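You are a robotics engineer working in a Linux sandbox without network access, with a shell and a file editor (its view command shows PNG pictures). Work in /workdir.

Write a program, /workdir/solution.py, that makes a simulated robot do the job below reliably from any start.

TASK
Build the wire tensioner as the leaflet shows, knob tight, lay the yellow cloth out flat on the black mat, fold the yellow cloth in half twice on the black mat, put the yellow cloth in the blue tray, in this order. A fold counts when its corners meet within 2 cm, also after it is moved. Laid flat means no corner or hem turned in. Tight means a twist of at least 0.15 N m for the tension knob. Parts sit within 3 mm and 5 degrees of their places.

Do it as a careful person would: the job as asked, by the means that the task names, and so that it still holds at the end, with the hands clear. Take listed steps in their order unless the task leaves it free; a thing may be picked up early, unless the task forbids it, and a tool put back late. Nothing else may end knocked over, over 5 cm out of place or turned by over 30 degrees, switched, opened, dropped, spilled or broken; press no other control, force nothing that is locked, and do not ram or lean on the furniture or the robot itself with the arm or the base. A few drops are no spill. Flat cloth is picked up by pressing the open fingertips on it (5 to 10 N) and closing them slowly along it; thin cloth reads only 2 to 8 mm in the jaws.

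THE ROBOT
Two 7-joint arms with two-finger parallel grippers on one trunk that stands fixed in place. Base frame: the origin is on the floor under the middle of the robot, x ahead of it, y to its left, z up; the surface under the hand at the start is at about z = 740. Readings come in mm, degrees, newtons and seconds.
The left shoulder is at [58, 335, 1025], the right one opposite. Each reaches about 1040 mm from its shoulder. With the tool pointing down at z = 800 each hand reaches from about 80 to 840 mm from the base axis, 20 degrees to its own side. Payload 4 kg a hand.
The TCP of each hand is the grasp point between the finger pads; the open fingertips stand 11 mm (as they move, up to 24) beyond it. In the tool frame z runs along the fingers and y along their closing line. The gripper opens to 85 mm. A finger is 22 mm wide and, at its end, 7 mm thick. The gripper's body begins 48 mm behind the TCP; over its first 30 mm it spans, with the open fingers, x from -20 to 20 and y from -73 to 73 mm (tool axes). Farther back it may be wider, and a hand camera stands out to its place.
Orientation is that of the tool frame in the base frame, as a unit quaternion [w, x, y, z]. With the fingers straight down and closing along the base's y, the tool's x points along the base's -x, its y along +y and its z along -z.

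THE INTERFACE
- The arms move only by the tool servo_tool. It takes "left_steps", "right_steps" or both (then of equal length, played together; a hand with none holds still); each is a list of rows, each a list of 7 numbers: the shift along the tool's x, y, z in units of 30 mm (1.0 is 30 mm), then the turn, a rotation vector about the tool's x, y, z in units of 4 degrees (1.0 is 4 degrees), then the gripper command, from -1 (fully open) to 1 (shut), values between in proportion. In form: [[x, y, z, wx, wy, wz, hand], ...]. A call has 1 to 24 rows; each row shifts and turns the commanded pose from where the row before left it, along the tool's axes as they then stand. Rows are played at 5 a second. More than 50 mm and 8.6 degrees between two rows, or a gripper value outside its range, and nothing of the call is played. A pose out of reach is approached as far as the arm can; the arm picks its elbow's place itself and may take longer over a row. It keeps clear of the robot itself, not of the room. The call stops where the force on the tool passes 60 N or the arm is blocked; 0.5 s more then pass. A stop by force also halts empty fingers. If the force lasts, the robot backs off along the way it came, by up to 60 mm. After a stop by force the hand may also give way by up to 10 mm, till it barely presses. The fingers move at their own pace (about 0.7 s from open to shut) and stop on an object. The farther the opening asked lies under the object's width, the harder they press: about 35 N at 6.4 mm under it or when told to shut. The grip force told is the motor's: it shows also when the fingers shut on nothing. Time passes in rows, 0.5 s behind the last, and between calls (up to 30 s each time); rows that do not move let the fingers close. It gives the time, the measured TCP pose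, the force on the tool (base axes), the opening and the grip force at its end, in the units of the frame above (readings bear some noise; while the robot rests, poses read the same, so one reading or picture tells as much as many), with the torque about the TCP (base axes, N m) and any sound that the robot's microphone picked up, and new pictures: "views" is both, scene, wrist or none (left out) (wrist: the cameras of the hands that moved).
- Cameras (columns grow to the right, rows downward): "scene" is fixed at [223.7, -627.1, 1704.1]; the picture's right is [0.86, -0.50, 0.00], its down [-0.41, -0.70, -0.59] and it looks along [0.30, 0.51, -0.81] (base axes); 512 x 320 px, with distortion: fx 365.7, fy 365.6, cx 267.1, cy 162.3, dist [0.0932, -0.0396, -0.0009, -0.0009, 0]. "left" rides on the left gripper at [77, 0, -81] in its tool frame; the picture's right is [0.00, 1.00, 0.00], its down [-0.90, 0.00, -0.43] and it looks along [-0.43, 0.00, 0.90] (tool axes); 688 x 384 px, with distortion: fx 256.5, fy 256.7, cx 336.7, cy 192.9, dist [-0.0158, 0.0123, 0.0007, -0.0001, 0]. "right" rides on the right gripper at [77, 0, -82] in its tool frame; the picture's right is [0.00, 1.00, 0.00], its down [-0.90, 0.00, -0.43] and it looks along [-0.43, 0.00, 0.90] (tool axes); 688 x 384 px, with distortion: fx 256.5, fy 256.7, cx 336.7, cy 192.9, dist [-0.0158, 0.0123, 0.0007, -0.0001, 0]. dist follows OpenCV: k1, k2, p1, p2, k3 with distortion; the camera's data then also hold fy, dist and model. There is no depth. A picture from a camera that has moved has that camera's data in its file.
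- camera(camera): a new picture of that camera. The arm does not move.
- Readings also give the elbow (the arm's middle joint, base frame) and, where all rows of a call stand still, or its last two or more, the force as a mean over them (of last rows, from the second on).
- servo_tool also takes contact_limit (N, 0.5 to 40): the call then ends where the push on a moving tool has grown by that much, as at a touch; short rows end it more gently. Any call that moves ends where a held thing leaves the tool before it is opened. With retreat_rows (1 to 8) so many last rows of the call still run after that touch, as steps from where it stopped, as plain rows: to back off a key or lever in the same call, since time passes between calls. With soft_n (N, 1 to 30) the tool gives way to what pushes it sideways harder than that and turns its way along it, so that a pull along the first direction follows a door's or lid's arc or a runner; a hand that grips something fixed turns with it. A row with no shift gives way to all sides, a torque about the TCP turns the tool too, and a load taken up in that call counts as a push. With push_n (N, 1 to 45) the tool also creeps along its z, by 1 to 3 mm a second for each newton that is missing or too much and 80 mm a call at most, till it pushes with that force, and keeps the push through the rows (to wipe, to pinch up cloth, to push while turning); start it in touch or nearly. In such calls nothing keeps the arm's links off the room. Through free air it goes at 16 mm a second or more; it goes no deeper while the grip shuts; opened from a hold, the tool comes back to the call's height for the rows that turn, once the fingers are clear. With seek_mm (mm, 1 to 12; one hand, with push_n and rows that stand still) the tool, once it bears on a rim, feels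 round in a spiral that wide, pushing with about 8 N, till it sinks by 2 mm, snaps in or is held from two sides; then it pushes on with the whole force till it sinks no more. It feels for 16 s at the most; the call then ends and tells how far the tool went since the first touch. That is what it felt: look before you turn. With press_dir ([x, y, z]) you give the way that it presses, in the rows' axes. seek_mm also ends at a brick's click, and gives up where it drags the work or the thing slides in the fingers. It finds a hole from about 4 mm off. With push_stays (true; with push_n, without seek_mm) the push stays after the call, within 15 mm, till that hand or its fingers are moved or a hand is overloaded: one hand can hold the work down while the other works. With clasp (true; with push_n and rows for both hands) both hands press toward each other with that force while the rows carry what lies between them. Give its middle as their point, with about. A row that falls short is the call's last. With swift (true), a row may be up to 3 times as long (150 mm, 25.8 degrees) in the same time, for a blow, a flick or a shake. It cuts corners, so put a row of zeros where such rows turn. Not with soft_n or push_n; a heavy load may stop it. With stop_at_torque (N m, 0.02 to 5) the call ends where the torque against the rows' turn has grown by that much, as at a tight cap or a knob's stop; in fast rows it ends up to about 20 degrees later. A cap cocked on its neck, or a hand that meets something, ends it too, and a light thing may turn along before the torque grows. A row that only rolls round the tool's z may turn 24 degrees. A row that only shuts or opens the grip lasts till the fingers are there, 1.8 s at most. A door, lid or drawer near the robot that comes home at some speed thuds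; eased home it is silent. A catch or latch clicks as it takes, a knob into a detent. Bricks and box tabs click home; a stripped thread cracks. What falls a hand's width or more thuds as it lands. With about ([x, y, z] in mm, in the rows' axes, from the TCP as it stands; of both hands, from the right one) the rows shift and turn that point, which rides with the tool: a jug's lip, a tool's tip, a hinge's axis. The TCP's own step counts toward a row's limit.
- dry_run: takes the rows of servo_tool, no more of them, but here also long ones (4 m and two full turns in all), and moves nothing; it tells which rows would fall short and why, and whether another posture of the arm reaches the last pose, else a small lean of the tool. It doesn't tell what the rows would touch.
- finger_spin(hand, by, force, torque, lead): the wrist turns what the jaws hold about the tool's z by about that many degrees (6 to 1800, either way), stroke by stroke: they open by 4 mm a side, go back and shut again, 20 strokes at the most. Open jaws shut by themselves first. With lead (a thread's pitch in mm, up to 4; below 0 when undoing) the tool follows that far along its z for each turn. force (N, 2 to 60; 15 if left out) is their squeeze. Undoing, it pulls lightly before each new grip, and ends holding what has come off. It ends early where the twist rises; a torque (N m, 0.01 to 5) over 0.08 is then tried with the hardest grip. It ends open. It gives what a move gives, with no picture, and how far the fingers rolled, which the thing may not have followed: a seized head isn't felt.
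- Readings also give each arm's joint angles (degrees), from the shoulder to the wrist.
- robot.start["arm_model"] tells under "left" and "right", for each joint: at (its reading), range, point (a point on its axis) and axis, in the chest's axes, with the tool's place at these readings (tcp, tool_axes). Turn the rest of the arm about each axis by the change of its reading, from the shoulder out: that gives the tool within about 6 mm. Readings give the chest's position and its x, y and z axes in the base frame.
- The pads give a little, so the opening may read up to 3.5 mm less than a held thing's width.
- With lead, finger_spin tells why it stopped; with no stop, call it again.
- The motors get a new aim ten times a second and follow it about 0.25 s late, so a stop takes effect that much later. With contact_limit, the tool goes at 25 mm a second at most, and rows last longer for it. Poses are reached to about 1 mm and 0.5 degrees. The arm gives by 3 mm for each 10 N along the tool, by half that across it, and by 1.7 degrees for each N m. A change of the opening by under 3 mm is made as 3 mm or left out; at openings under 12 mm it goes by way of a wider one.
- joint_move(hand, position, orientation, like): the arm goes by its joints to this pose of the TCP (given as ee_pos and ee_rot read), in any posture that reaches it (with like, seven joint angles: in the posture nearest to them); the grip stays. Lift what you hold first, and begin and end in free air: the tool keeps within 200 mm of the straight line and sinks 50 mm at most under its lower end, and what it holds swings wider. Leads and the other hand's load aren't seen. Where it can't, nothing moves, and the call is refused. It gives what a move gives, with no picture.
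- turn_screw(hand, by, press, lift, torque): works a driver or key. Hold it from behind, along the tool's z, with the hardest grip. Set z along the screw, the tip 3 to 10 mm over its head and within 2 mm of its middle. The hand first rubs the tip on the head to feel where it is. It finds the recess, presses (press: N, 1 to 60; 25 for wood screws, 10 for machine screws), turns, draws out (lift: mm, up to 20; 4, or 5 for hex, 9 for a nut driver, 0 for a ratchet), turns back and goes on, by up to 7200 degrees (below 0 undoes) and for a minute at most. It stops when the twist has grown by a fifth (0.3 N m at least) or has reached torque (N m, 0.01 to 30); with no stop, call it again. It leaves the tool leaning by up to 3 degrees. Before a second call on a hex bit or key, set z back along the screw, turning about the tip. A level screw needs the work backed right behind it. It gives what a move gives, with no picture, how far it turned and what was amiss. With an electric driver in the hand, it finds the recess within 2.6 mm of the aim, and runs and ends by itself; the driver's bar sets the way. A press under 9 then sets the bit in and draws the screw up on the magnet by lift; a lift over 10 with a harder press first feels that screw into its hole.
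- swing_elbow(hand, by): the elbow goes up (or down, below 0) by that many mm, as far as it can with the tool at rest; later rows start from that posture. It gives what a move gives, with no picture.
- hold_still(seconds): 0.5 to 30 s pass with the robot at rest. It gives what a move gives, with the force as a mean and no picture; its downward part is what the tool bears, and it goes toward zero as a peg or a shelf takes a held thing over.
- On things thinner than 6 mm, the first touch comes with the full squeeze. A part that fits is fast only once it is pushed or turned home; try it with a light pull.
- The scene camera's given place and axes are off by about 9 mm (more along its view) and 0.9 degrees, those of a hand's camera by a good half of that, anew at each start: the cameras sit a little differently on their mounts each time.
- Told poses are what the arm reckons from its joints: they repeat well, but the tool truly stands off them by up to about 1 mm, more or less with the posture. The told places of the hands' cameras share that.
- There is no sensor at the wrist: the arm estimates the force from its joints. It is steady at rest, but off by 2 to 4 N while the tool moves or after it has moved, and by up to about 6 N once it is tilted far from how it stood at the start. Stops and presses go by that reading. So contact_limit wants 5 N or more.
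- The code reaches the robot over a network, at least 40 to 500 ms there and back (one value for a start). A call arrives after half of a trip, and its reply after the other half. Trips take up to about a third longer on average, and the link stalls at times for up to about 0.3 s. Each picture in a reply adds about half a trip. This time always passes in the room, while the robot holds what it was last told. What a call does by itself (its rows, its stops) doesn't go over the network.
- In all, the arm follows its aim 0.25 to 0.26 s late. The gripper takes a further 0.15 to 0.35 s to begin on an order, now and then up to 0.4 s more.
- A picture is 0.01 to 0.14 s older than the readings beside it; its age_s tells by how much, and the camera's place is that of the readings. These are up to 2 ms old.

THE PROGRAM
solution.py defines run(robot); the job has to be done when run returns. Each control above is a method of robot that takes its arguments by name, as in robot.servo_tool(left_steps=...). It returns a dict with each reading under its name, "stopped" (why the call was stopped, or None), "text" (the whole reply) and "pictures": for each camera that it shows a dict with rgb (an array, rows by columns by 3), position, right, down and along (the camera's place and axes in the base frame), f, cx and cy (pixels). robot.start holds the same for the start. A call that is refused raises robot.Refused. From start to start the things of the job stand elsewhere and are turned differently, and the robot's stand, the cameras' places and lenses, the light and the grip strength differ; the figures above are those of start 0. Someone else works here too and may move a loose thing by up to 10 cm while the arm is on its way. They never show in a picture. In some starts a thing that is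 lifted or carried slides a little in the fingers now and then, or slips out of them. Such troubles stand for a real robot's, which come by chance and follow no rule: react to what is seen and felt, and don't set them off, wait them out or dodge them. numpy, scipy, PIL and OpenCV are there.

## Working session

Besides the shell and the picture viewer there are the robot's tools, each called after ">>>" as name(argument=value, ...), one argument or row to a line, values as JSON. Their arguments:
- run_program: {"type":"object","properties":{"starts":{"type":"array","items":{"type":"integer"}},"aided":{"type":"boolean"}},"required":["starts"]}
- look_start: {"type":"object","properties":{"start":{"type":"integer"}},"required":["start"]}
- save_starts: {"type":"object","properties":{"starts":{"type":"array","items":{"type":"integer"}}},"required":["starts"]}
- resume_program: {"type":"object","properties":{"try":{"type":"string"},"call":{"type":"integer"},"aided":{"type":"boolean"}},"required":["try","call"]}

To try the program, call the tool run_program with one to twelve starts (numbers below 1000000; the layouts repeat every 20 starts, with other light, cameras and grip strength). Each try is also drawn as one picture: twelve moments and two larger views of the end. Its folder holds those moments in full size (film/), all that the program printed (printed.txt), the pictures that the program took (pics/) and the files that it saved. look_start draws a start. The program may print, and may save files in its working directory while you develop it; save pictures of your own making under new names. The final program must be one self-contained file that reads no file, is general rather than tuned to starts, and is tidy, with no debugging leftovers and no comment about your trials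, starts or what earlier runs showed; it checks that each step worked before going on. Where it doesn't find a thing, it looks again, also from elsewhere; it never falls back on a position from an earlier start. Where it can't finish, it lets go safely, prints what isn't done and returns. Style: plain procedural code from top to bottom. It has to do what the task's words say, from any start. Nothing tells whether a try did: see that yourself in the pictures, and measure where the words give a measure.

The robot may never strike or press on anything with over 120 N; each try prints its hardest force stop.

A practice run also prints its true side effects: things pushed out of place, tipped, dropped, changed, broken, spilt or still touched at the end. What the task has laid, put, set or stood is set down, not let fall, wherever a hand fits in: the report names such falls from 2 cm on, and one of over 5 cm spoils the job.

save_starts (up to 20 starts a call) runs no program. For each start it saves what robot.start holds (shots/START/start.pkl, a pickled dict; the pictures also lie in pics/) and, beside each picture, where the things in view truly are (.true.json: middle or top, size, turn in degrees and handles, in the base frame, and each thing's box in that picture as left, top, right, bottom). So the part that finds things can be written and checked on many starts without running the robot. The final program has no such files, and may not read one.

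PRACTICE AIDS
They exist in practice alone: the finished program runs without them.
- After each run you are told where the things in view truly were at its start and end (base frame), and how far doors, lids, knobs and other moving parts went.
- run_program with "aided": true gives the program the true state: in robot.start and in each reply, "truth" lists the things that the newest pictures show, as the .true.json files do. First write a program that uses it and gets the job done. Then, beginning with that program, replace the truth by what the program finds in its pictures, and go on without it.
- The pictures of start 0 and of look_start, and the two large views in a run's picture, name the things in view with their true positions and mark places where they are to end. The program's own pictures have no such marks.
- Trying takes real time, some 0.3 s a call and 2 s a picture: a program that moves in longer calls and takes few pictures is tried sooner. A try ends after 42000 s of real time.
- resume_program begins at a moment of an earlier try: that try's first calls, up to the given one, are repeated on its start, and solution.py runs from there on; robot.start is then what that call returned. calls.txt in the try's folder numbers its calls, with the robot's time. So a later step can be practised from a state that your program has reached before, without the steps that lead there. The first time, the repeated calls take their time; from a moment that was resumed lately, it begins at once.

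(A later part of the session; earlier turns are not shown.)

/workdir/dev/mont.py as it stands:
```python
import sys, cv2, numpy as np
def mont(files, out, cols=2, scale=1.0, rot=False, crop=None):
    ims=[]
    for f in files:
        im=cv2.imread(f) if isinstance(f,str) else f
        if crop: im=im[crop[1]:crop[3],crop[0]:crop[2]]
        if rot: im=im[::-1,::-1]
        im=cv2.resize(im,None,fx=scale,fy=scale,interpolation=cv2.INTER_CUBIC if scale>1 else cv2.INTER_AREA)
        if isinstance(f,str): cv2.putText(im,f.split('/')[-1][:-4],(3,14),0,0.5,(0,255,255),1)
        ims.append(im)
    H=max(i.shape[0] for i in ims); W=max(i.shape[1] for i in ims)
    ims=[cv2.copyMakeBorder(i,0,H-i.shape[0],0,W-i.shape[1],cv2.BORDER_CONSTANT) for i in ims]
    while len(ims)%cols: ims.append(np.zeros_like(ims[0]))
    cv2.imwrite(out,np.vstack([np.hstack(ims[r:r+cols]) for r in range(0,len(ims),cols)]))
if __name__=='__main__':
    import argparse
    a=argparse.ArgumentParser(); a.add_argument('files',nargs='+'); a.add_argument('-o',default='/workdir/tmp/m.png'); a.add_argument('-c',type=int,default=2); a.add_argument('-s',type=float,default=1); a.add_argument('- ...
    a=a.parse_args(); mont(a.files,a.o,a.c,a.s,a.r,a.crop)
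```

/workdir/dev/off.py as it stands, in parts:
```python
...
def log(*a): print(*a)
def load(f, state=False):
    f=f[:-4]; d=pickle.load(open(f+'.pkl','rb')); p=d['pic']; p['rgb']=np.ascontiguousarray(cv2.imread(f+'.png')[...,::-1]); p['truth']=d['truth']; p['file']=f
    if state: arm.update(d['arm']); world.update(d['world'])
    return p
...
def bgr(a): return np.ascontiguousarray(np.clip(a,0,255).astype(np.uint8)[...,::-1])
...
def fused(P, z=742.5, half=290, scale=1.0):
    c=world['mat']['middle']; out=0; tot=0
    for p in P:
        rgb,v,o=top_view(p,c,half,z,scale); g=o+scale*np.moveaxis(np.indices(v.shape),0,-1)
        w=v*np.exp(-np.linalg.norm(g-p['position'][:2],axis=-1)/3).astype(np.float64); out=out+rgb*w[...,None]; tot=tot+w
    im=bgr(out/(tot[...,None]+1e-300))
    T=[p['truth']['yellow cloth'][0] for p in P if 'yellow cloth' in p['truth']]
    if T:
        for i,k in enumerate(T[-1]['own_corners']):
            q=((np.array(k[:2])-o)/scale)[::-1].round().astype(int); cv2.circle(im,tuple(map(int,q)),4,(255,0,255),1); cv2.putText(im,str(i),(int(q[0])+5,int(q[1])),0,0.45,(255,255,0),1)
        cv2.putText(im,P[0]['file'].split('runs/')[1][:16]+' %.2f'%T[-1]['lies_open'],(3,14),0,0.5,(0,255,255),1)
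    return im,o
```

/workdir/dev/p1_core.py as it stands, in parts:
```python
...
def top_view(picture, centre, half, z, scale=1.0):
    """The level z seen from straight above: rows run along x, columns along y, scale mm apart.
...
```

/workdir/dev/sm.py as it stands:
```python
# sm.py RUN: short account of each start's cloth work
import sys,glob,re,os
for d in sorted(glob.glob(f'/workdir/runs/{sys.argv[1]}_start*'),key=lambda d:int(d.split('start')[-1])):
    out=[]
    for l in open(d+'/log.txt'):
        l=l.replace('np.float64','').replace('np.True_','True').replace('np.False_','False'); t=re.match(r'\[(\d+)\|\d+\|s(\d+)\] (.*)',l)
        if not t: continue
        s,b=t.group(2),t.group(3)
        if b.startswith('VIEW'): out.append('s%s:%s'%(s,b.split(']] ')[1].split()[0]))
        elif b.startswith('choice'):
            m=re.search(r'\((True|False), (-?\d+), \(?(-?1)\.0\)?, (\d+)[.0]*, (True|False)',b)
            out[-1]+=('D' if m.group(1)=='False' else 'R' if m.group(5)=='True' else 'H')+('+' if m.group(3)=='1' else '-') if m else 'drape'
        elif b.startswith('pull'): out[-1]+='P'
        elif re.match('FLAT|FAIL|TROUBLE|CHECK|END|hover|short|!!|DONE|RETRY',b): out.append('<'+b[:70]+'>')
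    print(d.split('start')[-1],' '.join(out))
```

>>> run_program(
  starts=[40,41,42,43,44,45,46,47,48,49,50,51],
  aided=true,
)

```text
start 40: the program ran to its end; ended at 424 s after 181 calls; force stops 0; side effects: none; picture: runs/047_start40/film.png
truly, at the start (base frame, mm): tensioner foot middle [398.0, -181.0, 791.0], turned -71.0 degrees; pressure disc middle [688.0, -153.0, 744.0], turned 79.0 degrees; felt pad middle [470.0, -303.0, 745.0], turned 131.0 degrees; felt pad middle [611.0, -285.0, 745.0], turned 156.0 degrees; pressure disc middle [634.0, -407.0, 744.0], turned 159.0 degrees; buffer sleeve middle [743.0, -267.0, 751.0], turned 164.0 degrees; thrust collar middle [453.0, -411.0, 744.0], turned 44.0 degrees; tension knob middle [607.0, -191.0, 748.0], turned -126.0 degrees; yellow cloth middle [811.0, 379.0, 760.0], its own corners [[812.0, 460.0, 781.0], [708.0, 413.0, 745.0], [788.0, 282.0, 776.0], [893.0, 334.0, 745.0]], 25% lying open; black mat top [545.0, 100.0, 742.0], turned -90.0 degrees; tray top [470.0, 471.0, 744.0], turned -89.0 degrees; blue tray middle [470.0, 471.0, 752.0], turned -89.0 degrees; white tub middle [809.0, 379.0, 760.0], turned -59.0 degrees
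truly, at the end (base frame, mm): tensioner foot middle [398.0, -181.0, 791.0], turned -71.0 degrees; pressure disc middle [688.0, -153.0, 744.0], turned 79.0 degrees; felt pad middle [470.0, -303.0, 745.0], turned 131.0 degrees; felt pad middle [611.0, -285.0, 745.0], turned 156.0 degrees; pressure disc middle [634.0, -407.0, 744.0], turned 159.0 degrees; buffer sleeve middle [743.0, -267.0, 751.0], turned 164.0 degrees; thrust collar middle [453.0, -411.0, 744.0], turned 44.0 degrees; tension knob middle [607.0, -191.0, 748.0], turned -126.0 degrees; yellow cloth middle [474.0, 466.0, 748.0], its own corners [[537.0, 367.0, 747.0], [541.0, 396.0, 759.0], [553.0, 392.0, 745.0], [556.0, 396.0, 746.0]], 28% lying open; black mat top [545.0, 100.0, 742.0], turned -90.0 degrees; tray top [470.0, 471.0, 744.0], turned -89.0 degrees; blue tray middle [470.0, 471.0, 752.0], turned -89.0 degrees

start 41: the program ran to its end; ended at 272 s after 132 calls; force stops 0; side effects: none; picture: runs/047_start41/film.png
truly, at the start (base frame, mm): tensioner foot middle [402.0, -233.0, 791.0], turned -157.0 degrees; pressure disc middle [393.0, -350.0, 744.0], turned 137.0 degrees; felt pad middle [288.0, -354.0, 745.0], turned 46.0 degrees; felt pad middle [550.0, -394.0, 745.0], turned 79.0 degrees; pressure disc middle [550.0, -464.0, 744.0], turned 156.0 degrees; buffer sleeve middle [527.0, -237.0, 751.0], turned 157.0 degrees; thrust collar middle [288.0, -413.0, 744.0], turned -134.0 degrees; tension knob middle [431.0, -470.0, 748.0], turned 67.0 degrees; yellow cloth middle [593.0, 425.0, 760.0], its own corners [[636.0, 494.0, 781.0], [523.0, 507.0, 745.0], [524.0, 354.0, 776.0], [641.0, 344.0, 745.0]], 24% lying open; black mat top [445.0, 50.0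, 742.0], turned -90.0 degrees; tray top [377.0, 417.0, 744.0], turned -89.0 degrees; tensioner leaflet middle [781.0, -292.0, 873.0], turned -92.0 degrees; blue tray middle [377.0, 417.0, 752.0], turned -89.0 degrees
truly, at the end (base frame, mm): tensioner foot middle [402.0, -233.0, 791.0], turned -157.0 degrees; pressure disc middle [393.0, -350.0, 744.0], turned 137.0 degrees; felt pad middle [288.0, -354.0, 745.0], turned 46.0 degrees; felt pad middle [550.0, -394.0, 745.0], turned 79.0 degrees; pressure disc middle [550.0, -464.0, 744.0], turned 156.0 degrees; buffer sleeve middle [527.0, -237.0, 751.0], turned 157.0 degrees; thrust collar middle [288.0, -413.0, 744.0], turned -134.0 degrees; tension knob middle [431.0, -470.0, 748.0], turned 67.0 degrees; yellow cloth middle [370.0, 400.0, 750.0], its own corners [[446.0, 323.0, 751.0], [456.0, 339.0, 745.0], [454.0, 338.0, 746.0], [433.0, 318.0, 748.0]], 27% lying open; black mat top [445.0, 50.0, 742.0], turned -90.0 degrees; tray top [377.0, 417.0, 744.0], turned -90.0 degrees; blue tray middle [377.0, 417.0, 752.0], turned -90.0 degrees; white tub middle [572.0, 357.0, 760.0], turned -90.0 degrees

start 42: the program ran to its end; ended at 436 s after 191 calls; force stops 0; side effects: none; picture: runs/047_start42/film.png
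truly, at the start (base frame, mm): tensioner foot middle [730.0, -352.0, 791.0], turned -84.0 degrees; pressure disc middle [565.0, -306.0, 744.0], turned -170.0 degrees; felt pad middle [549.0, -450.0, 745.0], turned -151.0 degrees; felt pad middle [720.0, -216.0, 745.0], turned -149.0 degrees; pressure disc middle [447.0, -293.0, 744.0], turned -89.0 degrees; buffer sleeve middle [615.0, -361.0, 751.0], turned -172.0 degrees; thrust collar middle [632.0, -200.0, 744.0], turned -26.0 degrees; tension knob middle [371.0, -294.0, 748.0], turned -21.0 degrees; yellow cloth middle [722.0, 377.0, 760.0], its own corners [[750.0, 453.0, 781.0], [636.0, 443.0, 745.0], [669.0, 293.0, 776.0], [785.0, 308.0, 745.0]], 25% lying open; black mat top [545.0, 50.0, 742.0], turned -90.0 degrees; tray top [473.0, 447.0, 744.0], turned -84.0 degrees
truly, at the end (base frame, mm): tensioner foot middle [730.0, -352.0, 791.0], turned -84.0 degrees; pressure disc middle [565.0, -306.0, 744.0], turned -170.0 degrees; felt pad middle [549.0, -450.0, 745.0], turned -151.0 degrees; felt pad middle [720.0, -216.0, 745.0], turned -149.0 degrees; pressure disc middle [447.0, -293.0, 744.0], turned -89.0 degrees; buffer sleeve middle [615.0, -361.0, 751.0], turned -172.0 degrees; thrust collar middle [632.0, -200.0, 744.0], turned -26.0 degrees; tension knob middle [371.0, -294.0, 748.0], turned -21.0 degrees; yellow cloth middle [480.0, 440.0, 749.0], its own corners [[560.0, 355.0, 747.0], [556.0, 364.0, 745.0], [572.0, 400.0, 749.0], [552.0, 362.0, 748.0]], 28% lying open; black mat top [545.0, 50.0, 742.0], turned -90.0 degrees; tray top [473.0, 447.0, 744.0], turned -84.0 degrees; blue tray middle [473.0, 447.0, 752.0], turned -84.0 degrees

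start 43: the program ran to its end; ended at 373 s after 170 calls; force stops 0; side effects: none; picture: runs/047_start43/film.png
truly, at the start (base frame, mm): tensioner foot middle [490.0, -413.0, 791.0], turned -176.0 degrees; pressure disc middle [415.0, -210.0, 744.0], turned -37.0 degrees; felt pad middle [583.0, -259.0, 745.0], turned -68.0 degrees; felt pad middle [514.0, -241.0, 745.0], turned 12.0 degrees; pressure disc middle [647.0, -254.0, 744.0], turned 130.0 degrees; buffer sleeve middle [655.0, -356.0, 751.0], turned -46.0 degrees; thrust collar middle [652.0, -477.0, 744.0], turned 154.0 degrees; tension knob middle [749.0, -205.0, 748.0], turned -91.0 degrees; yellow cloth middle [859.0, 369.0, 760.0], its own corners [[889.0, 444.0, 781.0], [775.0, 437.0, 745.0], [804.0, 286.0, 776.0], [921.0, 298.0, 745.0]], 24% lying open; black mat top [595.0, 50.0, 742.0], turned -90.0 degrees; tray top [522.0, 398.0, 744.0], turned -91.0 degrees; blue tray middle [522.0, 398.0, 752.0], turned -91.0 degrees
truly, at the end (base frame, mm): tensioner foot middle [490.0, -413.0, 791.0], turned -176.0 degrees; pressure disc middle [415.0, -210.0, 744.0], turned -37.0 degrees; felt pad middle [583.0, -259.0, 745.0], turned -68.0 degrees; felt pad middle [514.0, -241.0, 745.0], turned 12.0 degrees; pressure disc middle [647.0, -254.0, 744.0], turned 130.0 degrees; buffer sleeve middle [655.0, -356.0, 751.0], turned -46.0 degrees; thrust collar middle [652.0, -477.0, 744.0], turned 154.0 degrees; tension knob middle [749.0, -205.0, 748.0], turned -91.0 degrees; yellow cloth middle [522.0, 390.0, 748.0], its own corners [[588.0, 296.0, 747.0], [585.0, 300.0, 745.0], [608.0, 338.0, 745.0], [583.0, 304.0, 748.0]], 29% lying open; black mat top [595.0, 50.0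, 742.0], turned -90.0 degrees; tray top [522.0, 398.0, 744.0], turned -91.0 degrees; blue tray middle [522.0, 398.0, 752.0], turned -91.0 degrees

start 44: the program ran to its end; ended at 589 s after 218 calls; force stops 0; side effects: none; picture: runs/047_start44/film.png
truly, at the start (base frame, mm): tensioner foot middle [449.0, -151.0, 793.0], turned -47.0 degrees; pressure disc middle [615.0, -355.0, 744.0], turned 159.0 degrees; felt pad middle [322.0, -369.0, 745.0], turned 55.0 degrees; felt pad middle [251.0, -208.0, 745.0], turned -72.0 degrees; pressure disc middle [372.0, -280.0, 744.0], turned -3.0 degrees; buffer sleeve middle [503.0, -319.0, 751.0], turned 49.0 degrees; thrust collar middle [314.0, -231.0, 744.0], turned -3.0 degrees; tension knob middle [619.0, -211.0, 748.0], turned 51.0 degrees; yellow cloth middle [699.0, 408.0, 760.0], its own corners [[774.0, 438.0, 781.0], [691.0, 516.0, 745.0], [601.0, 392.0, 776.0], [690.0, 315.0, 745.0]], 25% lying open; black mat top [445.0, 100.0, 742.0], turned -90.0 degrees; tray top [351.0, 457.0, 744.0], turned -91.0 degrees; tensioner leaflet middle [800.0, -258.0, 873.0], turned -87.0 degrees
truly, at the end (base frame, mm): tensioner foot middle [449.0, -151.0, 793.0], turned -47.0 degrees; pressure disc middle [615.0, -355.0, 744.0], turned 159.0 degrees; felt pad middle [322.0, -369.0, 745.0], turned 55.0 degrees; felt pad middle [251.0, -208.0, 745.0], turned -72.0 degrees; pressure disc middle [372.0, -280.0, 744.0], turned -3.0 degrees; buffer sleeve middle [503.0, -319.0, 751.0], turned 49.0 degrees; thrust collar middle [314.0, -231.0, 744.0], turned -3.0 degrees; tension knob middle [619.0, -211.0, 748.0], turned 51.0 degrees; yellow cloth middle [345.0, 451.0, 749.0], its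 own corners [[413.0, 356.0, 749.0], [415.0, 360.0, 750.0], [395.0, 357.0, 748.0], [410.0, 387.0, 751.0]], 27% lying open; black mat top [445.0, 100.0, 742.0], turned -90.0 degrees; tray top [351.0, 457.0, 744.0], turned -91.0 degrees; blue tray middle [351.0, 457.0, 752.0], turned -91.0 degrees; white tub middle [691.0, 399.0, 760.0], turned -127.0 degrees

start 45: the program ran to its end; ended at 361 s after 158 calls; force stops 0; side effects: none; picture: runs/047_start45/film.png
truly, at the start (base frame, mm): tensioner foot middle [416.0, -389.0, 791.0], turned -11.0 degrees; pressure disc middle [308.0, -316.0, 744.0], turned -61.0 degrees; felt pad middle [314.0, -499.0, 745.0], turned 151.0 degrees; felt pad middle [328.0, -237.0, 745.0], turned 141.0 degrees; pressure disc middle [483.0, -291.0, 744.0], turned 178.0 degrees; buffer sleeve middle [630.0, -233.0, 751.0], turned -5.0 degrees; thrust collar middle [573.0, -306.0, 744.0], turned -107.0 degrees; tension knob middle [632.0, -436.0, 748.0], turned 125.0 degrees; yellow cloth middle [627.0, 359.0, 760.0], its own corners [[671.0, 427.0, 781.0], [558.0, 443.0, 745.0], [556.0, 290.0, 776.0], [673.0, 278.0, 745.0]], 24% lying open; black mat top [445.0, 0.0, 742.0], turned -90.0 degrees; tray top [366.0, 401.0, 744.0], turned -83.0 degrees; tensioner leaflet middle [794.0, -417.0, 873.0], turned -87.0 degrees
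truly, at the end (base frame, mm): tensioner foot middle [416.0, -389.0, 791.0], turned -11.0 degrees; pressure disc middle [308.0, -316.0, 744.0], turned -61.0 degrees; felt pad middle [314.0, -499.0, 745.0], turned 151.0 degrees; felt pad middle [328.0, -237.0, 745.0], turned 141.0 degrees; pressure disc middle [483.0, -291.0, 744.0], turned 178.0 degrees; buffer sleeve middle [630.0, -233.0, 751.0], turned -5.0 degrees; thrust collar middle [573.0, -306.0, 744.0], turned -107.0 degrees; tension knob middle [632.0, -436.0, 748.0], turned 125.0 degrees; yellow cloth middle [351.0, 387.0, 752.0], its own corners [[430.0, 301.0, 754.0], [407.0, 339.0, 753.0], [408.0, 306.0, 751.0], [429.0, 307.0, 754.0]], 27% lying open; black mat top [445.0, 0.0, 742.0], turned -90.0 degrees; tray top [366.0, 401.0, 744.0], turned -83.0 degrees; blue tray middle [366.0, 401.0, 752.0], turned -83.0 degrees; white tub middle [625.0, 360.0, 760.0], turned -92.0 degrees

start 46: the program ran to its end; ended at 500 s after 192 calls; force stops 0; side effects: none; picture: runs/047_start46/film.png
truly, at the start (base frame, mm): tensioner foot middle [398.0, -208.0, 791.0], turned -16.0 degrees; pressure disc middle [503.0, -187.0, 744.0], turned 84.0 degrees; felt pad middle [689.0, -307.0, 745.0], turned 39.0 degrees; felt pad middle [697.0, -168.0, 745.0], turned -150.0 degrees; pressure disc middle [487.0, -309.0, 744.0], turned 32.0 degrees; buffer sleeve middle [622.0, -183.0, 751.0], turned 45.0 degrees; thrust collar middle [594.0, -267.0, 744.0], turned -107.0 degrees; tension knob middle [392.0, -325.0, 748.0], turned 127.0 degrees; yellow cloth middle [707.0, 457.0, 760.0], its own corners [[755.0, 522.0, 781.0], [644.0, 546.0, 745.0], [632.0, 393.0, 776.0], [748.0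, 373.0, 745.0]], 24% lying open; black mat top [545.0, 100.0, 742.0], turned -90.0 degrees; tray top [474.0, 465.0, 744.0], turned -95.0 degrees; blue tray middle [474.0, 465.0, 752.0], turned -95.0 degrees; white tub middle [706.0, 458.0, 760.0], turned -95.0 degrees
truly, at the end (base frame, mm): tensioner foot middle [398.0, -208.0, 791.0], turned -16.0 degrees; felt pad middle [689.0, -307.0, 745.0], turned 39.0 degrees; felt pad middle [697.0, -168.0, 745.0], turned -150.0 degrees; pressure disc middle [487.0, -309.0, 744.0], turned 32.0 degrees; thrust collar middle [594.0, -267.0, 744.0], turned -107.0 degrees; tension knob middle [392.0, -325.0, 748.0], turned 127.0 degrees; yellow cloth middle [541.0, 148.0, 752.0], its own corners [[715.0, 226.0, 743.0], [461.0, 167.0, 748.0], [361.0, 64.0, 746.0], [561.0, 81.0, 745.0]], 44% lying open; black mat top [545.0, 100.0, 742.0], turned -90.0 degrees; tray top [474.0, 465.0, 744.0], turned -95.0 degrees; blue tray middle [474.0, 465.0, 752.0], turned -95.0 degrees; white tub middle [704.0, 458.0, 760.0], turned -96.0 degrees

start 47: the program ran to its end; ended at 559 s after 203 calls; force stops 0; side effects: none; picture: runs/047_start47/film.png
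truly, at the start (base frame, mm): tensioner foot middle [486.0, -234.0, 791.0], turned 132.0 degrees; pressure disc middle [556.0, -361.0, 744.0], turned -122.0 degrees; felt pad middle [447.0, -463.0, 745.0], turned -173.0 degrees; felt pad middle [431.0, -367.0, 745.0], turned 151.0 degrees; pressure disc middle [716.0, -202.0, 744.0], turned 176.0 degrees; buffer sleeve middle [775.0, -232.0, 751.0], turned 165.0 degrees; thrust collar middle [585.0, -473.0, 744.0], turned -74.0 degrees; tension knob middle [659.0, -416.0, 748.0], turned 99.0 degrees; yellow cloth middle [771.0, 382.0, 760.0], its own corners [[839.0, 426.0, 781.0], [742.0, 486.0, 745.0], [679.0, 346.0, 776.0], [781.0, 289.0, 745.0]], 24% lying open; black mat top [595.0, 50.0, 742.0], turned -90.0 degrees; tray top [502.0, 408.0, 744.0], turned -91.0 degrees; blue tray middle [502.0, 408.0, 752.0], turned -91.0 degrees
truly, at the end (base frame, mm): tensioner foot middle [486.0, -234.0, 791.0], turned 132.0 degrees; pressure disc middle [556.0, -361.0, 744.0], turned -122.0 degrees; felt pad middle [447.0, -463.0, 745.0], turned -173.0 degrees; felt pad middle [431.0, -367.0, 745.0], turned 151.0 degrees; pressure disc middle [716.0, -202.0, 744.0], turned 176.0 degrees; thrust collar middle [585.0, -473.0, 744.0], turned -74.0 degrees; tension knob middle [659.0, -416.0, 748.0], turned 99.0 degrees; yellow cloth middle [537.0, 96.0, 749.0], its own corners [[329.0, 39.0, 740.0], [559.0, 12.0, 743.0], [707.0, 215.0, 749.0], [486.0, 104.0, 743.0]], 40% lying open; black mat top [595.0, 50.0, 742.0], turned -90.0 degrees; tray top [502.0, 408.0, 744.0], turned -91.0 degrees; blue tray middle [502.0, 408.0, 752.0], turned -91.0 degrees

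start 48: the program ran to its end; ended at 600 s after 203 calls; force stops 0; side effects: none; picture: runs/047_start48/film.png
truly, at the start (base frame, mm): tensioner foot middle [299.0, -270.0, 791.0], turned 57.0 degrees; pressure disc middle [535.0, -383.0, 744.0], turned -142.0 degrees; felt pad middle [616.0, -297.0, 745.0], turned -73.0 degrees; felt pad middle [419.0, -187.0, 746.0], turned 84.0 degrees; pressure disc middle [332.0, -376.0, 744.0], turned -38.0 degrees; buffer sleeve middle [493.0, -266.0, 751.0], turned 159.0 degrees; thrust collar middle [358.0, -438.0, 744.0], turned 125.0 degrees; tension knob middle [493.0, -190.0, 748.0], turned 89.0 degrees; yellow cloth middle [733.0, 326.0, 760.0], its own corners [[756.0, 403.0, 781.0], [643.0, 388.0, 745.0], [684.0, 240.0, 776.0], [799.0, 260.0, 745.0]], 25% lying open; black mat top [445.0, 50.0, 742.0], turned -90.0 degrees; tray top [369.0, 403.0, 744.0], turned -91.0 degrees; tensioner leaflet middle [791.0, -278.0, 873.0], turned -96.0 degrees; blue tray middle [369.0, 403.0, 752.0], turned -91.0 degrees
truly, at the end (base frame, mm): tensioner foot middle [299.0, -270.0, 791.0], turned 57.0 degrees; pressure disc middle [535.0, -383.0, 744.0], turned -142.0 degrees; felt pad middle [616.0, -297.0, 745.0], turned -73.0 degrees; felt pad middle [419.0, -187.0, 746.0], turned 84.0 degrees; pressure disc middle [332.0, -376.0, 744.0], turned -38.0 degrees; buffer sleeve middle [493.0, -266.0, 751.0], turned 159.0 degrees; thrust collar middle [358.0, -438.0, 744.0], turned 125.0 degrees; tension knob middle [493.0, -190.0, 748.0], turned 89.0 degrees; yellow cloth middle [424.0, 63.0, 745.0], its own corners [[255.0, -96.0, 747.0], [264.0, 199.0, 756.0], [585.0, 203.0, 743.0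], [582.0, -74.0, 749.0]], 93% lying open; black mat top [445.0, 50.0, 742.0], turned -90.0 degrees; tray top [369.0, 403.0, 744.0], turned -91.0 degrees; blue tray middle [369.0, 403.0, 752.0], turned -91.0 degrees

start 49: the program ran to its end; ended at 366 s after 156 calls; force stops 0; side effects: none; picture: runs/047_start49/film.png
truly, at the start (base frame, mm): tensioner foot middle [307.0, -328.0, 793.0], turned -114.0 degrees; pressure disc middle [574.0, -379.0, 744.0], turned -83.0 degrees; felt pad middle [567.0, -441.0, 745.0], turned 128.0 degrees; felt pad middle [344.0, -442.0, 745.0], turned 28.0 degrees; pressure disc middle [482.0, -363.0, 744.0], turned -120.0 degrees; buffer sleeve middle [570.0, -521.0, 751.0], turned -25.0 degrees; thrust collar middle [432.0, -520.0, 744.0], turned 115.0 degrees; tension knob middle [344.0, -547.0, 748.0], turned 75.0 degrees; yellow cloth middle [635.0, 286.0, 760.0], its own corners [[691.0, 345.0, 781.0], [583.0, 381.0, 745.0], [553.0, 231.0, 776.0], [666.0, 198.0, 745.0]], 24% lying open; black mat top [445.0, -50.0, 742.0], turned -90.0 degrees; tray top [368.0, 315.0, 744.0], turned -93.0 degrees; tensioner leaflet middle [800.0, -455.0, 873.0], turned -80.0 degrees; blue tray middle [368.0, 315.0, 752.0], turned -93.0 degrees; white tub middle [634.0, 287.0, 760.0], turned -102.0 degrees
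truly, at the end (base frame, mm): tensioner foot middle [307.0, -328.0, 793.0], turned -114.0 degrees; pressure disc middle [574.0, -379.0, 744.0], turned -83.0 degrees; felt pad middle [567.0, -441.0, 745.0], turned 128.0 degrees; felt pad middle [344.0, -442.0, 745.0], turned 28.0 degrees; pressure disc middle [482.0, -363.0, 744.0], turned -120.0 degrees; buffer sleeve middle [570.0, -521.0, 751.0], turned -25.0 degrees; thrust collar middle [432.0, -520.0, 744.0], turned 115.0 degrees; tension knob middle [344.0, -547.0, 748.0], turned 75.0 degrees; yellow cloth middle [354.0, 310.0, 751.0], its own corners [[403.0, 220.0, 759.0], [431.0, 238.0, 754.0], [430.0, 221.0, 745.0], [415.0, 267.0, 751.0]], 27% lying open; black mat top [445.0, -50.0, 742.0], turned -90.0 degrees; tray top [368.0, 315.0, 744.0], turned -93.0 degrees; blue tray middle [368.0, 315.0, 752.0], turned -93.0 degrees; white tub middle [593.0, 255.0, 760.0], turned -90.0 degrees

start 50: the program ran to its end; ended at 562 s after 242 calls; force stops 0; side effects: none; picture: runs/047_start50/film.png
truly, at the start (base frame, mm): tensioner foot middle [468.0, -150.0, 793.0], turned -10.0 degrees; pressure disc middle [525.0, -419.0, 744.0], turned -177.0 degrees; felt pad middle [356.0, -339.0, 745.0], turned 144.0 degrees; felt pad middle [588.0, -216.0, 745.0], turned 177.0 degrees; pressure disc middle [494.0, -319.0, 744.0], turned 139.0 degrees; buffer sleeve middle [736.0, -186.0, 751.0], turned -16.0 degrees; thrust collar middle [748.0, -394.0, 744.0], turned -44.0 degrees; tension knob middle [676.0, -169.0, 748.0], turned -130.0 degrees; yellow cloth middle [824.0, 419.0, 760.0], its own corners [[891.0, 464.0, 781.0], [793.0, 523.0, 745.0], [732.0, 382.0, 776.0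], [835.0, 326.0, 745.0]], 24% lying open; black mat top [545.0, 100.0, 742.0], turned -90.0 degrees; tray top [477.0, 448.0, 744.0], turned -89.0 degrees; blue tray middle [477.0, 448.0, 752.0], turned -89.0 degrees
truly, at the end (base frame, mm): tensioner foot middle [468.0, -150.0, 793.0], turned -10.0 degrees; pressure disc middle [525.0, -419.0, 744.0], turned -177.0 degrees; felt pad middle [356.0, -339.0, 745.0], turned 144.0 degrees; felt pad middle [588.0, -216.0, 745.0], turned 177.0 degrees; pressure disc middle [494.0, -319.0, 744.0], turned 139.0 degrees; buffer sleeve middle [736.0, -186.0, 751.0], turned -16.0 degrees; thrust collar middle [748.0, -394.0, 744.0], turned -44.0 degrees; tension knob middle [676.0, -169.0, 748.0], turned -130.0 degrees; yellow cloth middle [479.0, 442.0, 749.0], its own corners [[552.0, 349.0, 751.0], [553.0, 358.0, 749.0], [528.0, 348.0, 753.0], [539.0, 375.0, 749.0]], 28% lying open; black mat top [545.0, 100.0, 742.0], turned -90.0 degrees; tray top [477.0, 448.0, 744.0], turned -89.0 degrees; blue tray middle [477.0, 448.0, 752.0], turned -89.0 degrees

start 51: the program ran to its end; ended at 362 s after 163 calls; force stops 0; side effects: none; picture: runs/047_start51/film.png
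truly, at the start (base frame, mm): tensioner foot middle [377.0, -185.0, 793.0], turned 1.0 degrees; pressure disc middle [500.0, -486.0, 744.0], turned 14.0 degrees; felt pad middle [464.0, -330.0, 745.0], turned 40.0 degrees; felt pad middle [308.0, -296.0, 745.0], turned -94.0 degrees; pressure disc middle [470.0, -114.0, 746.0], turned 4.0 degrees; buffer sleeve middle [507.0, -191.0, 751.0], turned 63.0 degrees; thrust collar middle [348.0, -447.0, 744.0], turned 102.0 degrees; tension knob middle [540.0, -365.0, 748.0], turned 173.0 degrees; yellow cloth middle [688.0, 352.0, 760.0], its own corners [[736.0, 417.0, 781.0], [624.0, 439.0, 745.0], [613.0, 286.0, 776.0], [730.0, 268.0, 745.0]], 25% lying open; black mat top [445.0, 50.0, 742.0], turned -90.0 degrees; tray top [378.0, 431.0, 744.0], turned -87.0 degrees; blue tray middle [378.0, 431.0, 752.0], turned -87.0 degrees
truly, at the end (base frame, mm): tensioner foot middle [377.0, -185.0, 793.0], turned 1.0 degrees; pressure disc middle [500.0, -486.0, 744.0], turned 14.0 degrees; felt pad middle [464.0, -330.0, 745.0], turned 40.0 degrees; felt pad middle [308.0, -296.0, 745.0], turned -94.0 degrees; pressure disc middle [455.0, -130.0, 746.0], turned -4.0 degrees; buffer sleeve middle [507.0, -191.0, 751.0], turned 63.0 degrees; thrust collar middle [348.0, -447.0, 744.0], turned 102.0 degrees; tension knob middle [540.0, -365.0, 748.0], turned 173.0 degrees; yellow cloth middle [381.0, 432.0, 749.0], its own corners [[453.0, 362.0, 749.0], [438.0, 352.0, 749.0], [464.0, 352.0, 747.0], [463.0, 356.0, 745.0]], 28% lying open; black mat top [445.0, 50.0, 742.0], turned -90.0 degrees; tray top [378.0, 431.0, 744.0], turned -87.0 degrees; blue tray middle [378.0, 431.0, 752.0], turned -87.0 degrees; white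 tub middle [686.0, 353.0, 760.0], turned -95.0 degrees
```

```bash
cd /workdir/dev && python3 sm.py 047 | sed 's/stopped in row//g; s/: the held thing left the tool; the com*/ LEFT/g' | cut -c1-520; grep -h "hanging" ../runs/047_start*/log.txt | cut -c1-160; grep -H "posture" ../runs/047_start*/log.txt | cut -c14-160
```

```text
40 <DONE variant 70 7> s24:0.57drape s26:0.54D+ s28:0.52H- s30:0.8R- s32:0.99P s34:1.0 <FLAT> <CHECK1 True 7 [12, 335]> <CHECK2 False 34 [[0, 0, 0], [-2, -8, 0], [-11, -32, 2], [-12, -10, 12]> <END 35 [[0, 0, 0], [3, 4, 1], [-16, -25, 2], [-12, 4, 14]]>
41 <DONE variant 70 4> s22:0.64H- s24:0.95P s26:1.0 <FLAT> <CHECK1 True 4 [10, 12]> <CHECK2 False 59 [[0, 0, 0], [-3, -3, 5], [-45, -38, 5], [-41, -33, 6]]> <END 31 [[0, 0, 0], [-2, -1, 1], [-23, -21, 3], [-10, -16, 6]]>
42 <DONE variant 200 7> s26:0.33drape s28:0.49D+ s30:0.47H- s32:0.68H+ s34:0.96P s36:1.0P s38:1.0 <FLAT> <CHECK1 True 7 [12, 333]> <CHECK2 True 18 [[0, 0, 0], [5, -9, 2], [-4, -1, 3], [4, 6, 12]]> <END 47 [[0, 0, 0], [4, -9, 2], [-4, -2, 3], [16, 36, 4]]>
43 <DONE variant 130 2> s24:0.6D+ s26:0.44H- s28:0.54H+ s30:1.0P s32:1.0 <FLAT> <CHECK1 True 2 [5, 333]> <CHECK2 True 16 [[0, 0, 0], [5, -4, 2], [-3, 2, 3], [0, 11, 5]]> <END 47 [[0, 0, 0], [23, 38, 0], [3, -4, 2], [-2, 4, 3]]>
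44 <DONE variant 70 4> s24:0.55D+ s26:0.46H- s28:0.48D+ s30:0.55H- s32:0.42D+ s34:0.5H- s36:0.78R+ s38:0.97P s40:1.0 <FLAT> <short [(array([392., 265., 773., 100.,   4., -25.]), array([412., 268.> <CHECK1 True 4 [11, 334]> <CHECK2 True 22 [[0, 0, 0], [-14, -4, 2], [2, 8, 4], [-7, 14, 12]]> <END 34 [[0, 0, 0], [18, -1, 1], [20, 3, 2], [15, 30, 3]]>
45 <DONE variant 130 4> s22:0.57D+ s24:0.46H- s26:0.64H+ s28:0.96P s30:1.0 <FLAT> <CHECK1 True 4 [7, 9]> <CHECK2 False 24 [[0, 0, 0], [-4, 23, 2], [-14, 1, 2], [-1, 7, 3]]> <END 44 [[0, 0, 0], [-1, 33, 2], [22, -5, 3], [21, 1, 3]]>
46 <DONE variant 130 4> s22:0.64H- s24:0.93P s26:0.99R- s28:0.99R- <short [(array([ 762.,  272., 1029.,   89.,   -1.,  -10.]), array([ 762> s30:0.45H+ s32:0.43drape s34:0.46D+ s36:0.49H- s38:0.9P s40:0.96P s42:0.96R+ <!!  4 (right hand) LEFT> <short [(array([ 244.,  252., 1068.,   94.,    0.,    0.]), array([645.> s44:0.75R- s46:0.78R+ <!!  4 (right hand) LEFT> <short [(array([ 244.,  252., 1068.,   91.,    0.,    0.]), array([596.> s48:0.73R- <TROUBLE the cloth does not lie flat>
47 <DONE variant 200 4> s22:0.55H+ s24:0.59drape s26:0.53D+ s28:0.52H- s30:0.56D+ s32:0.49H- s34:0.77R+ <!!  4 (right hand) LEFT> <short [(array([ 291.,  200., 1066.,   95.,    0.,    0.]), array([682.> s36:0.5drape s38:0.58D+ <!!  4 (left hand) LEFT> s40:0.56H- s42:0.93R- <!!  4 (left hand) LEFT> <short [(array([ 807.,  198., 1068.,  273.,   -4.,  -22.]), array([684.> s44:0.52D+ s46:0.39H- s48:0.46D+ <TROUBLE the cloth does not lie flat>
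48 <DONE variant 130 4> s22:0.53D+ s24:0.46H- s26:0.76R- <!!  4 (right hand) LEFT> <short [(array([ 675.,  203., 1067.,   86.,    0.,    0.]), array([303.> s28:0.55drape s30:0.43D+ <!!  5 (right hand) LEFT> s32:0.55H- s34:0.77H- s36:0.87H+ s38:0.94R- <!!  17 (left hand) LEFT> <short [(array([ 675.,  203., 1067.,   92.,    0.,    0.]), array([ 470> s40:0.33drape s42:0.4drape s44:0.37D+ <!!  7 (left hand) LEFT> s46:0.41H- s48:0.95R+ <TROUBLE the cloth does not lie flat>
49 <DONE variant 70 2> s22:0.53D+ s24:0.55H- s26:0.73R- s28:0.93P s30:0.98 <FLAT> <CHECK1 True 2 [9, 16]> <CHECK2 False 48 [[0, 0, 0], [-33, 24, 5], [-27, -24, 7], [-3, 12, 9]]> <END 49 [[0, 0, 0], [-15, 46, 6], [1, 17, 9], [-27, -1, 14]]>
50 <DONE variant 200 4> s26:0.47D+ <!!  6 (right hand) LEFT> s28:0.64H- s30:0.9H+ s32:0.96R+ <!!  3 (right hand) LEFT> <short [(array([632., 267., 770.,  90.,   0.,   0.]), array([632., 267.> s34:0.74R+ s36:0.88P s38:0.89R- s40:0.98R+ s42:0.9P s44:0.97P s46:1.0 <FLAT> <CHECK1 True 4 [15, 332]> <CHECK2 True 29 [[0, 0, 0], [-20, -20, 4], [0, -14, 5], [-12, 1, 5]]> <END 29 [[0, 0, 0], [-14, 17, 0], [-1, -9, 2], [-25, -10, 4]]>
51 <DONE variant 130 7> s22:0.51D+ s24:0.5H- s26:0.92R+ s28:0.91P s30:0.97P s32:1.0 <FLAT> <CHECK1 True 7 [16, 333]> <CHECK2 True 24 [[0, 0, 0], [-6, -14, 2], [-16, -18, 2], [5, -9, 3]]> <END 26 [[0, 0, 0], [1, -4, 2], [-25, -4, 4], [-10, 6, 4]]>
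[293|732|s34] hanging 7 [(array([ 1.4, -7.2, -0.4]), 2.7), (array([-0.7,  3.5,  0.2]), 2.7)] 5.391286851175636
[156|360|s26] hanging 4 [(array([-0.6, -1.4,  0.7]), 2.5), (array([ 0.5,  0.3, -0.9]), 2.5)] 3.8536923457772616
[326|885|s38] hanging 7 [(array([ 2.2, -2.1, -1. ]), 2.9), (array([-1.8,  1.8,  1.6]), 2.9)] 5.450375959521381
[260|665|s32] hanging 2 [(array([-1.4,  0.4, -0.7]), 3.1), (array([ 0.4, -0.2, -0.2]), 2.4)] 2.49158462728505
[436|1271|s40] hanging 4 [(array([-1.5, -2. ,  0.5]), 2.5), (array([-1.2,  1.3,  1.7]), 2.9)] 3.860337894063491
[238|580|s30] hanging 4 [(array([ 0.3, -1.8,  1.3]), 2.9), (array([-0.6,  0.2, -1.5]), 2.9)] 4.7798558937005
[251|648|s30] hanging 2 [(array([ 0.4, -0.2, -1. ]), 2.0), (array([-1.8,  3.7,  1.8]), 2.4)] 2.823725168726156
[431|1221|s46] hanging 4 [(array([ 0.4, -3.3,  1.2]), 3.0), (array([-1.6,  2.8,  0.9]), 3.0)] 3.6609053144492805
[250|657|s32] hanging 7 [(array([ 1.6, -4.6,  1.6]), 2.8), (array([0.2, 2.3, 0.8]), 2.4)] 6.7559001814755675
tart40/log.txt:[306|776|s34] posture left [ -71.6   48.4 -112.    98.2   44.8  100.5   50.6] [ 379.5  429.8 1061.1   90.     0.    -0. ]
tart44/log.txt:[171|438|s24] posture left [-140.9  -12.  -108.    98.2  -11.7   78.4  125. ] [ 379.4  430.8 1060.6   89.8    0.     0.2]
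tart44/log.txt:[459|1310|s40] posture left [ -32.8   77.8 -132.7  113.7 -112.3 -117.6  175.4] [416.8 279.1 981.6  94.7  -4.1  -8.7]
tart45/log.txt:[252|619|s32] posture left [ -76.6   39.  -103.4   98.    37.7   92.2   61.3] [ 379.4  429.9 1061.8   89.8    0.     0.2]
tart50/log.txt:[446|1262|s46] posture left [ -70.5   49.8 -113.3   98.4   46.   101.8   48.6] [ 380.4  429.2 1060.3   90.2    0.2   -0.2]
tart51/log.txt:[136|338|s22] posture left [-139.8  -13.  -106.1   98.1  -12.7   78.7  125.9] [ 380.6  429.8 1060.3   89.9    0.     0.2]
tart51/log.txt:[264|713|s34] posture left [ -72.6   47.6 -111.5   98.5   44.4   99.3   51.6] [ 379.3  430.6 1060.6   90.    -0.1   -0.4]
```

```bash
cd /workdir/dev && cat > first.py <<'E'
# first.py RUN TAG [k] : the look_at_mat that belongs to the k-th log line with this tag, for each start
exec(open('/workdir/dev/off.py').read())
import re
run,tag=sys.argv[1:3]; k=int(sys.argv[3]) if len(sys.argv)>3 else 0; ims=[]; S=int(sys.argv[4]) if len(sys.argv)>4 else 340
for d in sorted(glob.glob(f'/workdir/runs/{run}_start*'),key=lambda d:int(d.split('start')[-1])):
    L=[int(m.group(1)) for m in (re.match(r'\[\d+\|\d+\|s(\d+)\] '+tag,l) for l in open(d+'/log.txt')) if m]
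    if len(L)<=k or (k<0 and not L): continue
    F=[glob.glob(d+'/s%03d_*.png'%n)[0] for n in (L[k]-1,L[k])]
    ims.append(fused([load(f,True) for f in F],half=280,scale=560/(S-1))[0][:S,:S])
mont(ims,'/workdir/tmp/m.png',4)
E
python3 first.py 047 VIEW 0
```

```text
(no output)
```

View /workdir/tmp/m.png

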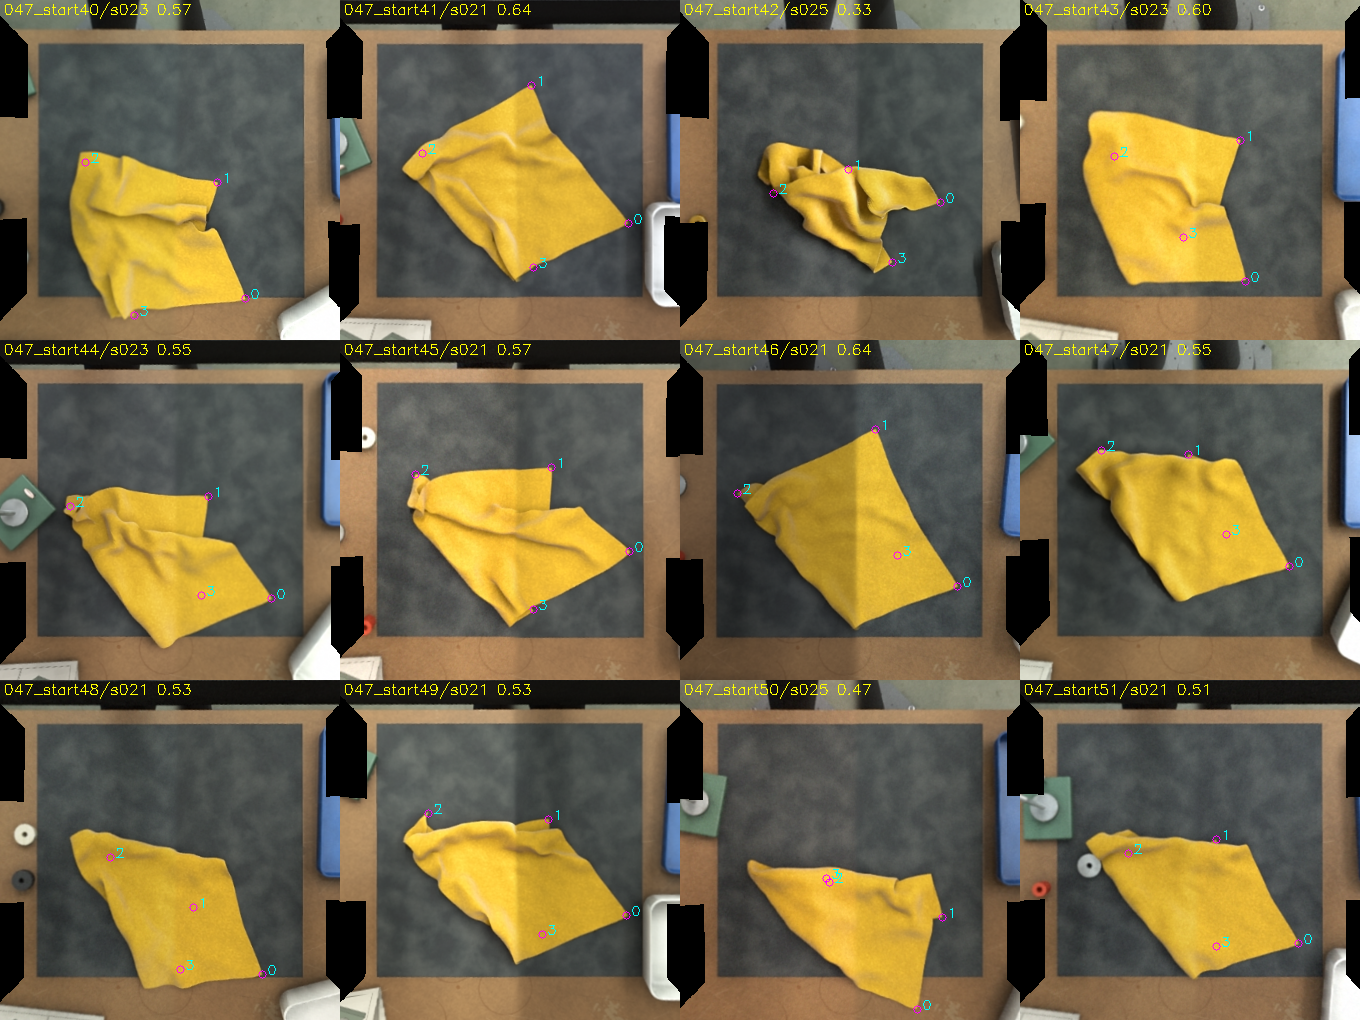

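```bash
cd /workdir/dev && cat > pk.py <<'E'
# pk.py RUN [starts]: strip, packet and packet in the tray, zoomed
exec(open('/workdir/dev/off.py').read())
import re
run=sys.argv[1]; cols=[]; S=300
def zoom(p,half):
    T=p['truth']['yellow cloth'][0]; c=np.array(T['centre'][:2] if 'centre' in T else T['middle'][:2])
    rgb,v,o=top_view(p,c,half,747,2*half/(S-1)); im=bgr(rgb)[:S,:S].copy()
    for i,k in enumerate(T['own_corners']):
        q=((np.array(k[:2])-o)/(2*half/(S-1)))[::-1].round().astype(int); cv2.circle(im,tuple(map(int,q)),3,(255,0,255),1); cv2.putText(im,str(i),(int(q[0])+4,int(q[1])),0,0.4,(255,255,0),1)
    cv2.putText(im,p['file'].split('start')[1][:12],(3,12),0,0.45,(0,255,255),1); return im
for d in sorted(glob.glob(f'/workdir/runs/{run}_start*'),key=lambda d:int(d.split('start')[-1])):
    if sys.argv[2:] and d.split('start')[-1] not in sys.argv[2:]: continue
    col=[]
    for tag,half in (('FOLD2',125),('TRAY',140)):
        L=[int(m.group(1)) for m in (re.match(r'\[\d+\|\d+\|s(\d+)\] '+tag,l) for l in open(d+'/log.txt')) if m]
        col.append(zoom(load(glob.glob(d+'/s%03d_*.png'%L[-1])[0],True),half) if L else np.zeros((S,S,3),np.uint8))
    if col[0].any(): cols.append(np.vstack(col))
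mont(cols,'/workdir/tmp/m.png',5)
E
python3 pk.py 047
```

```text
(no output)
```

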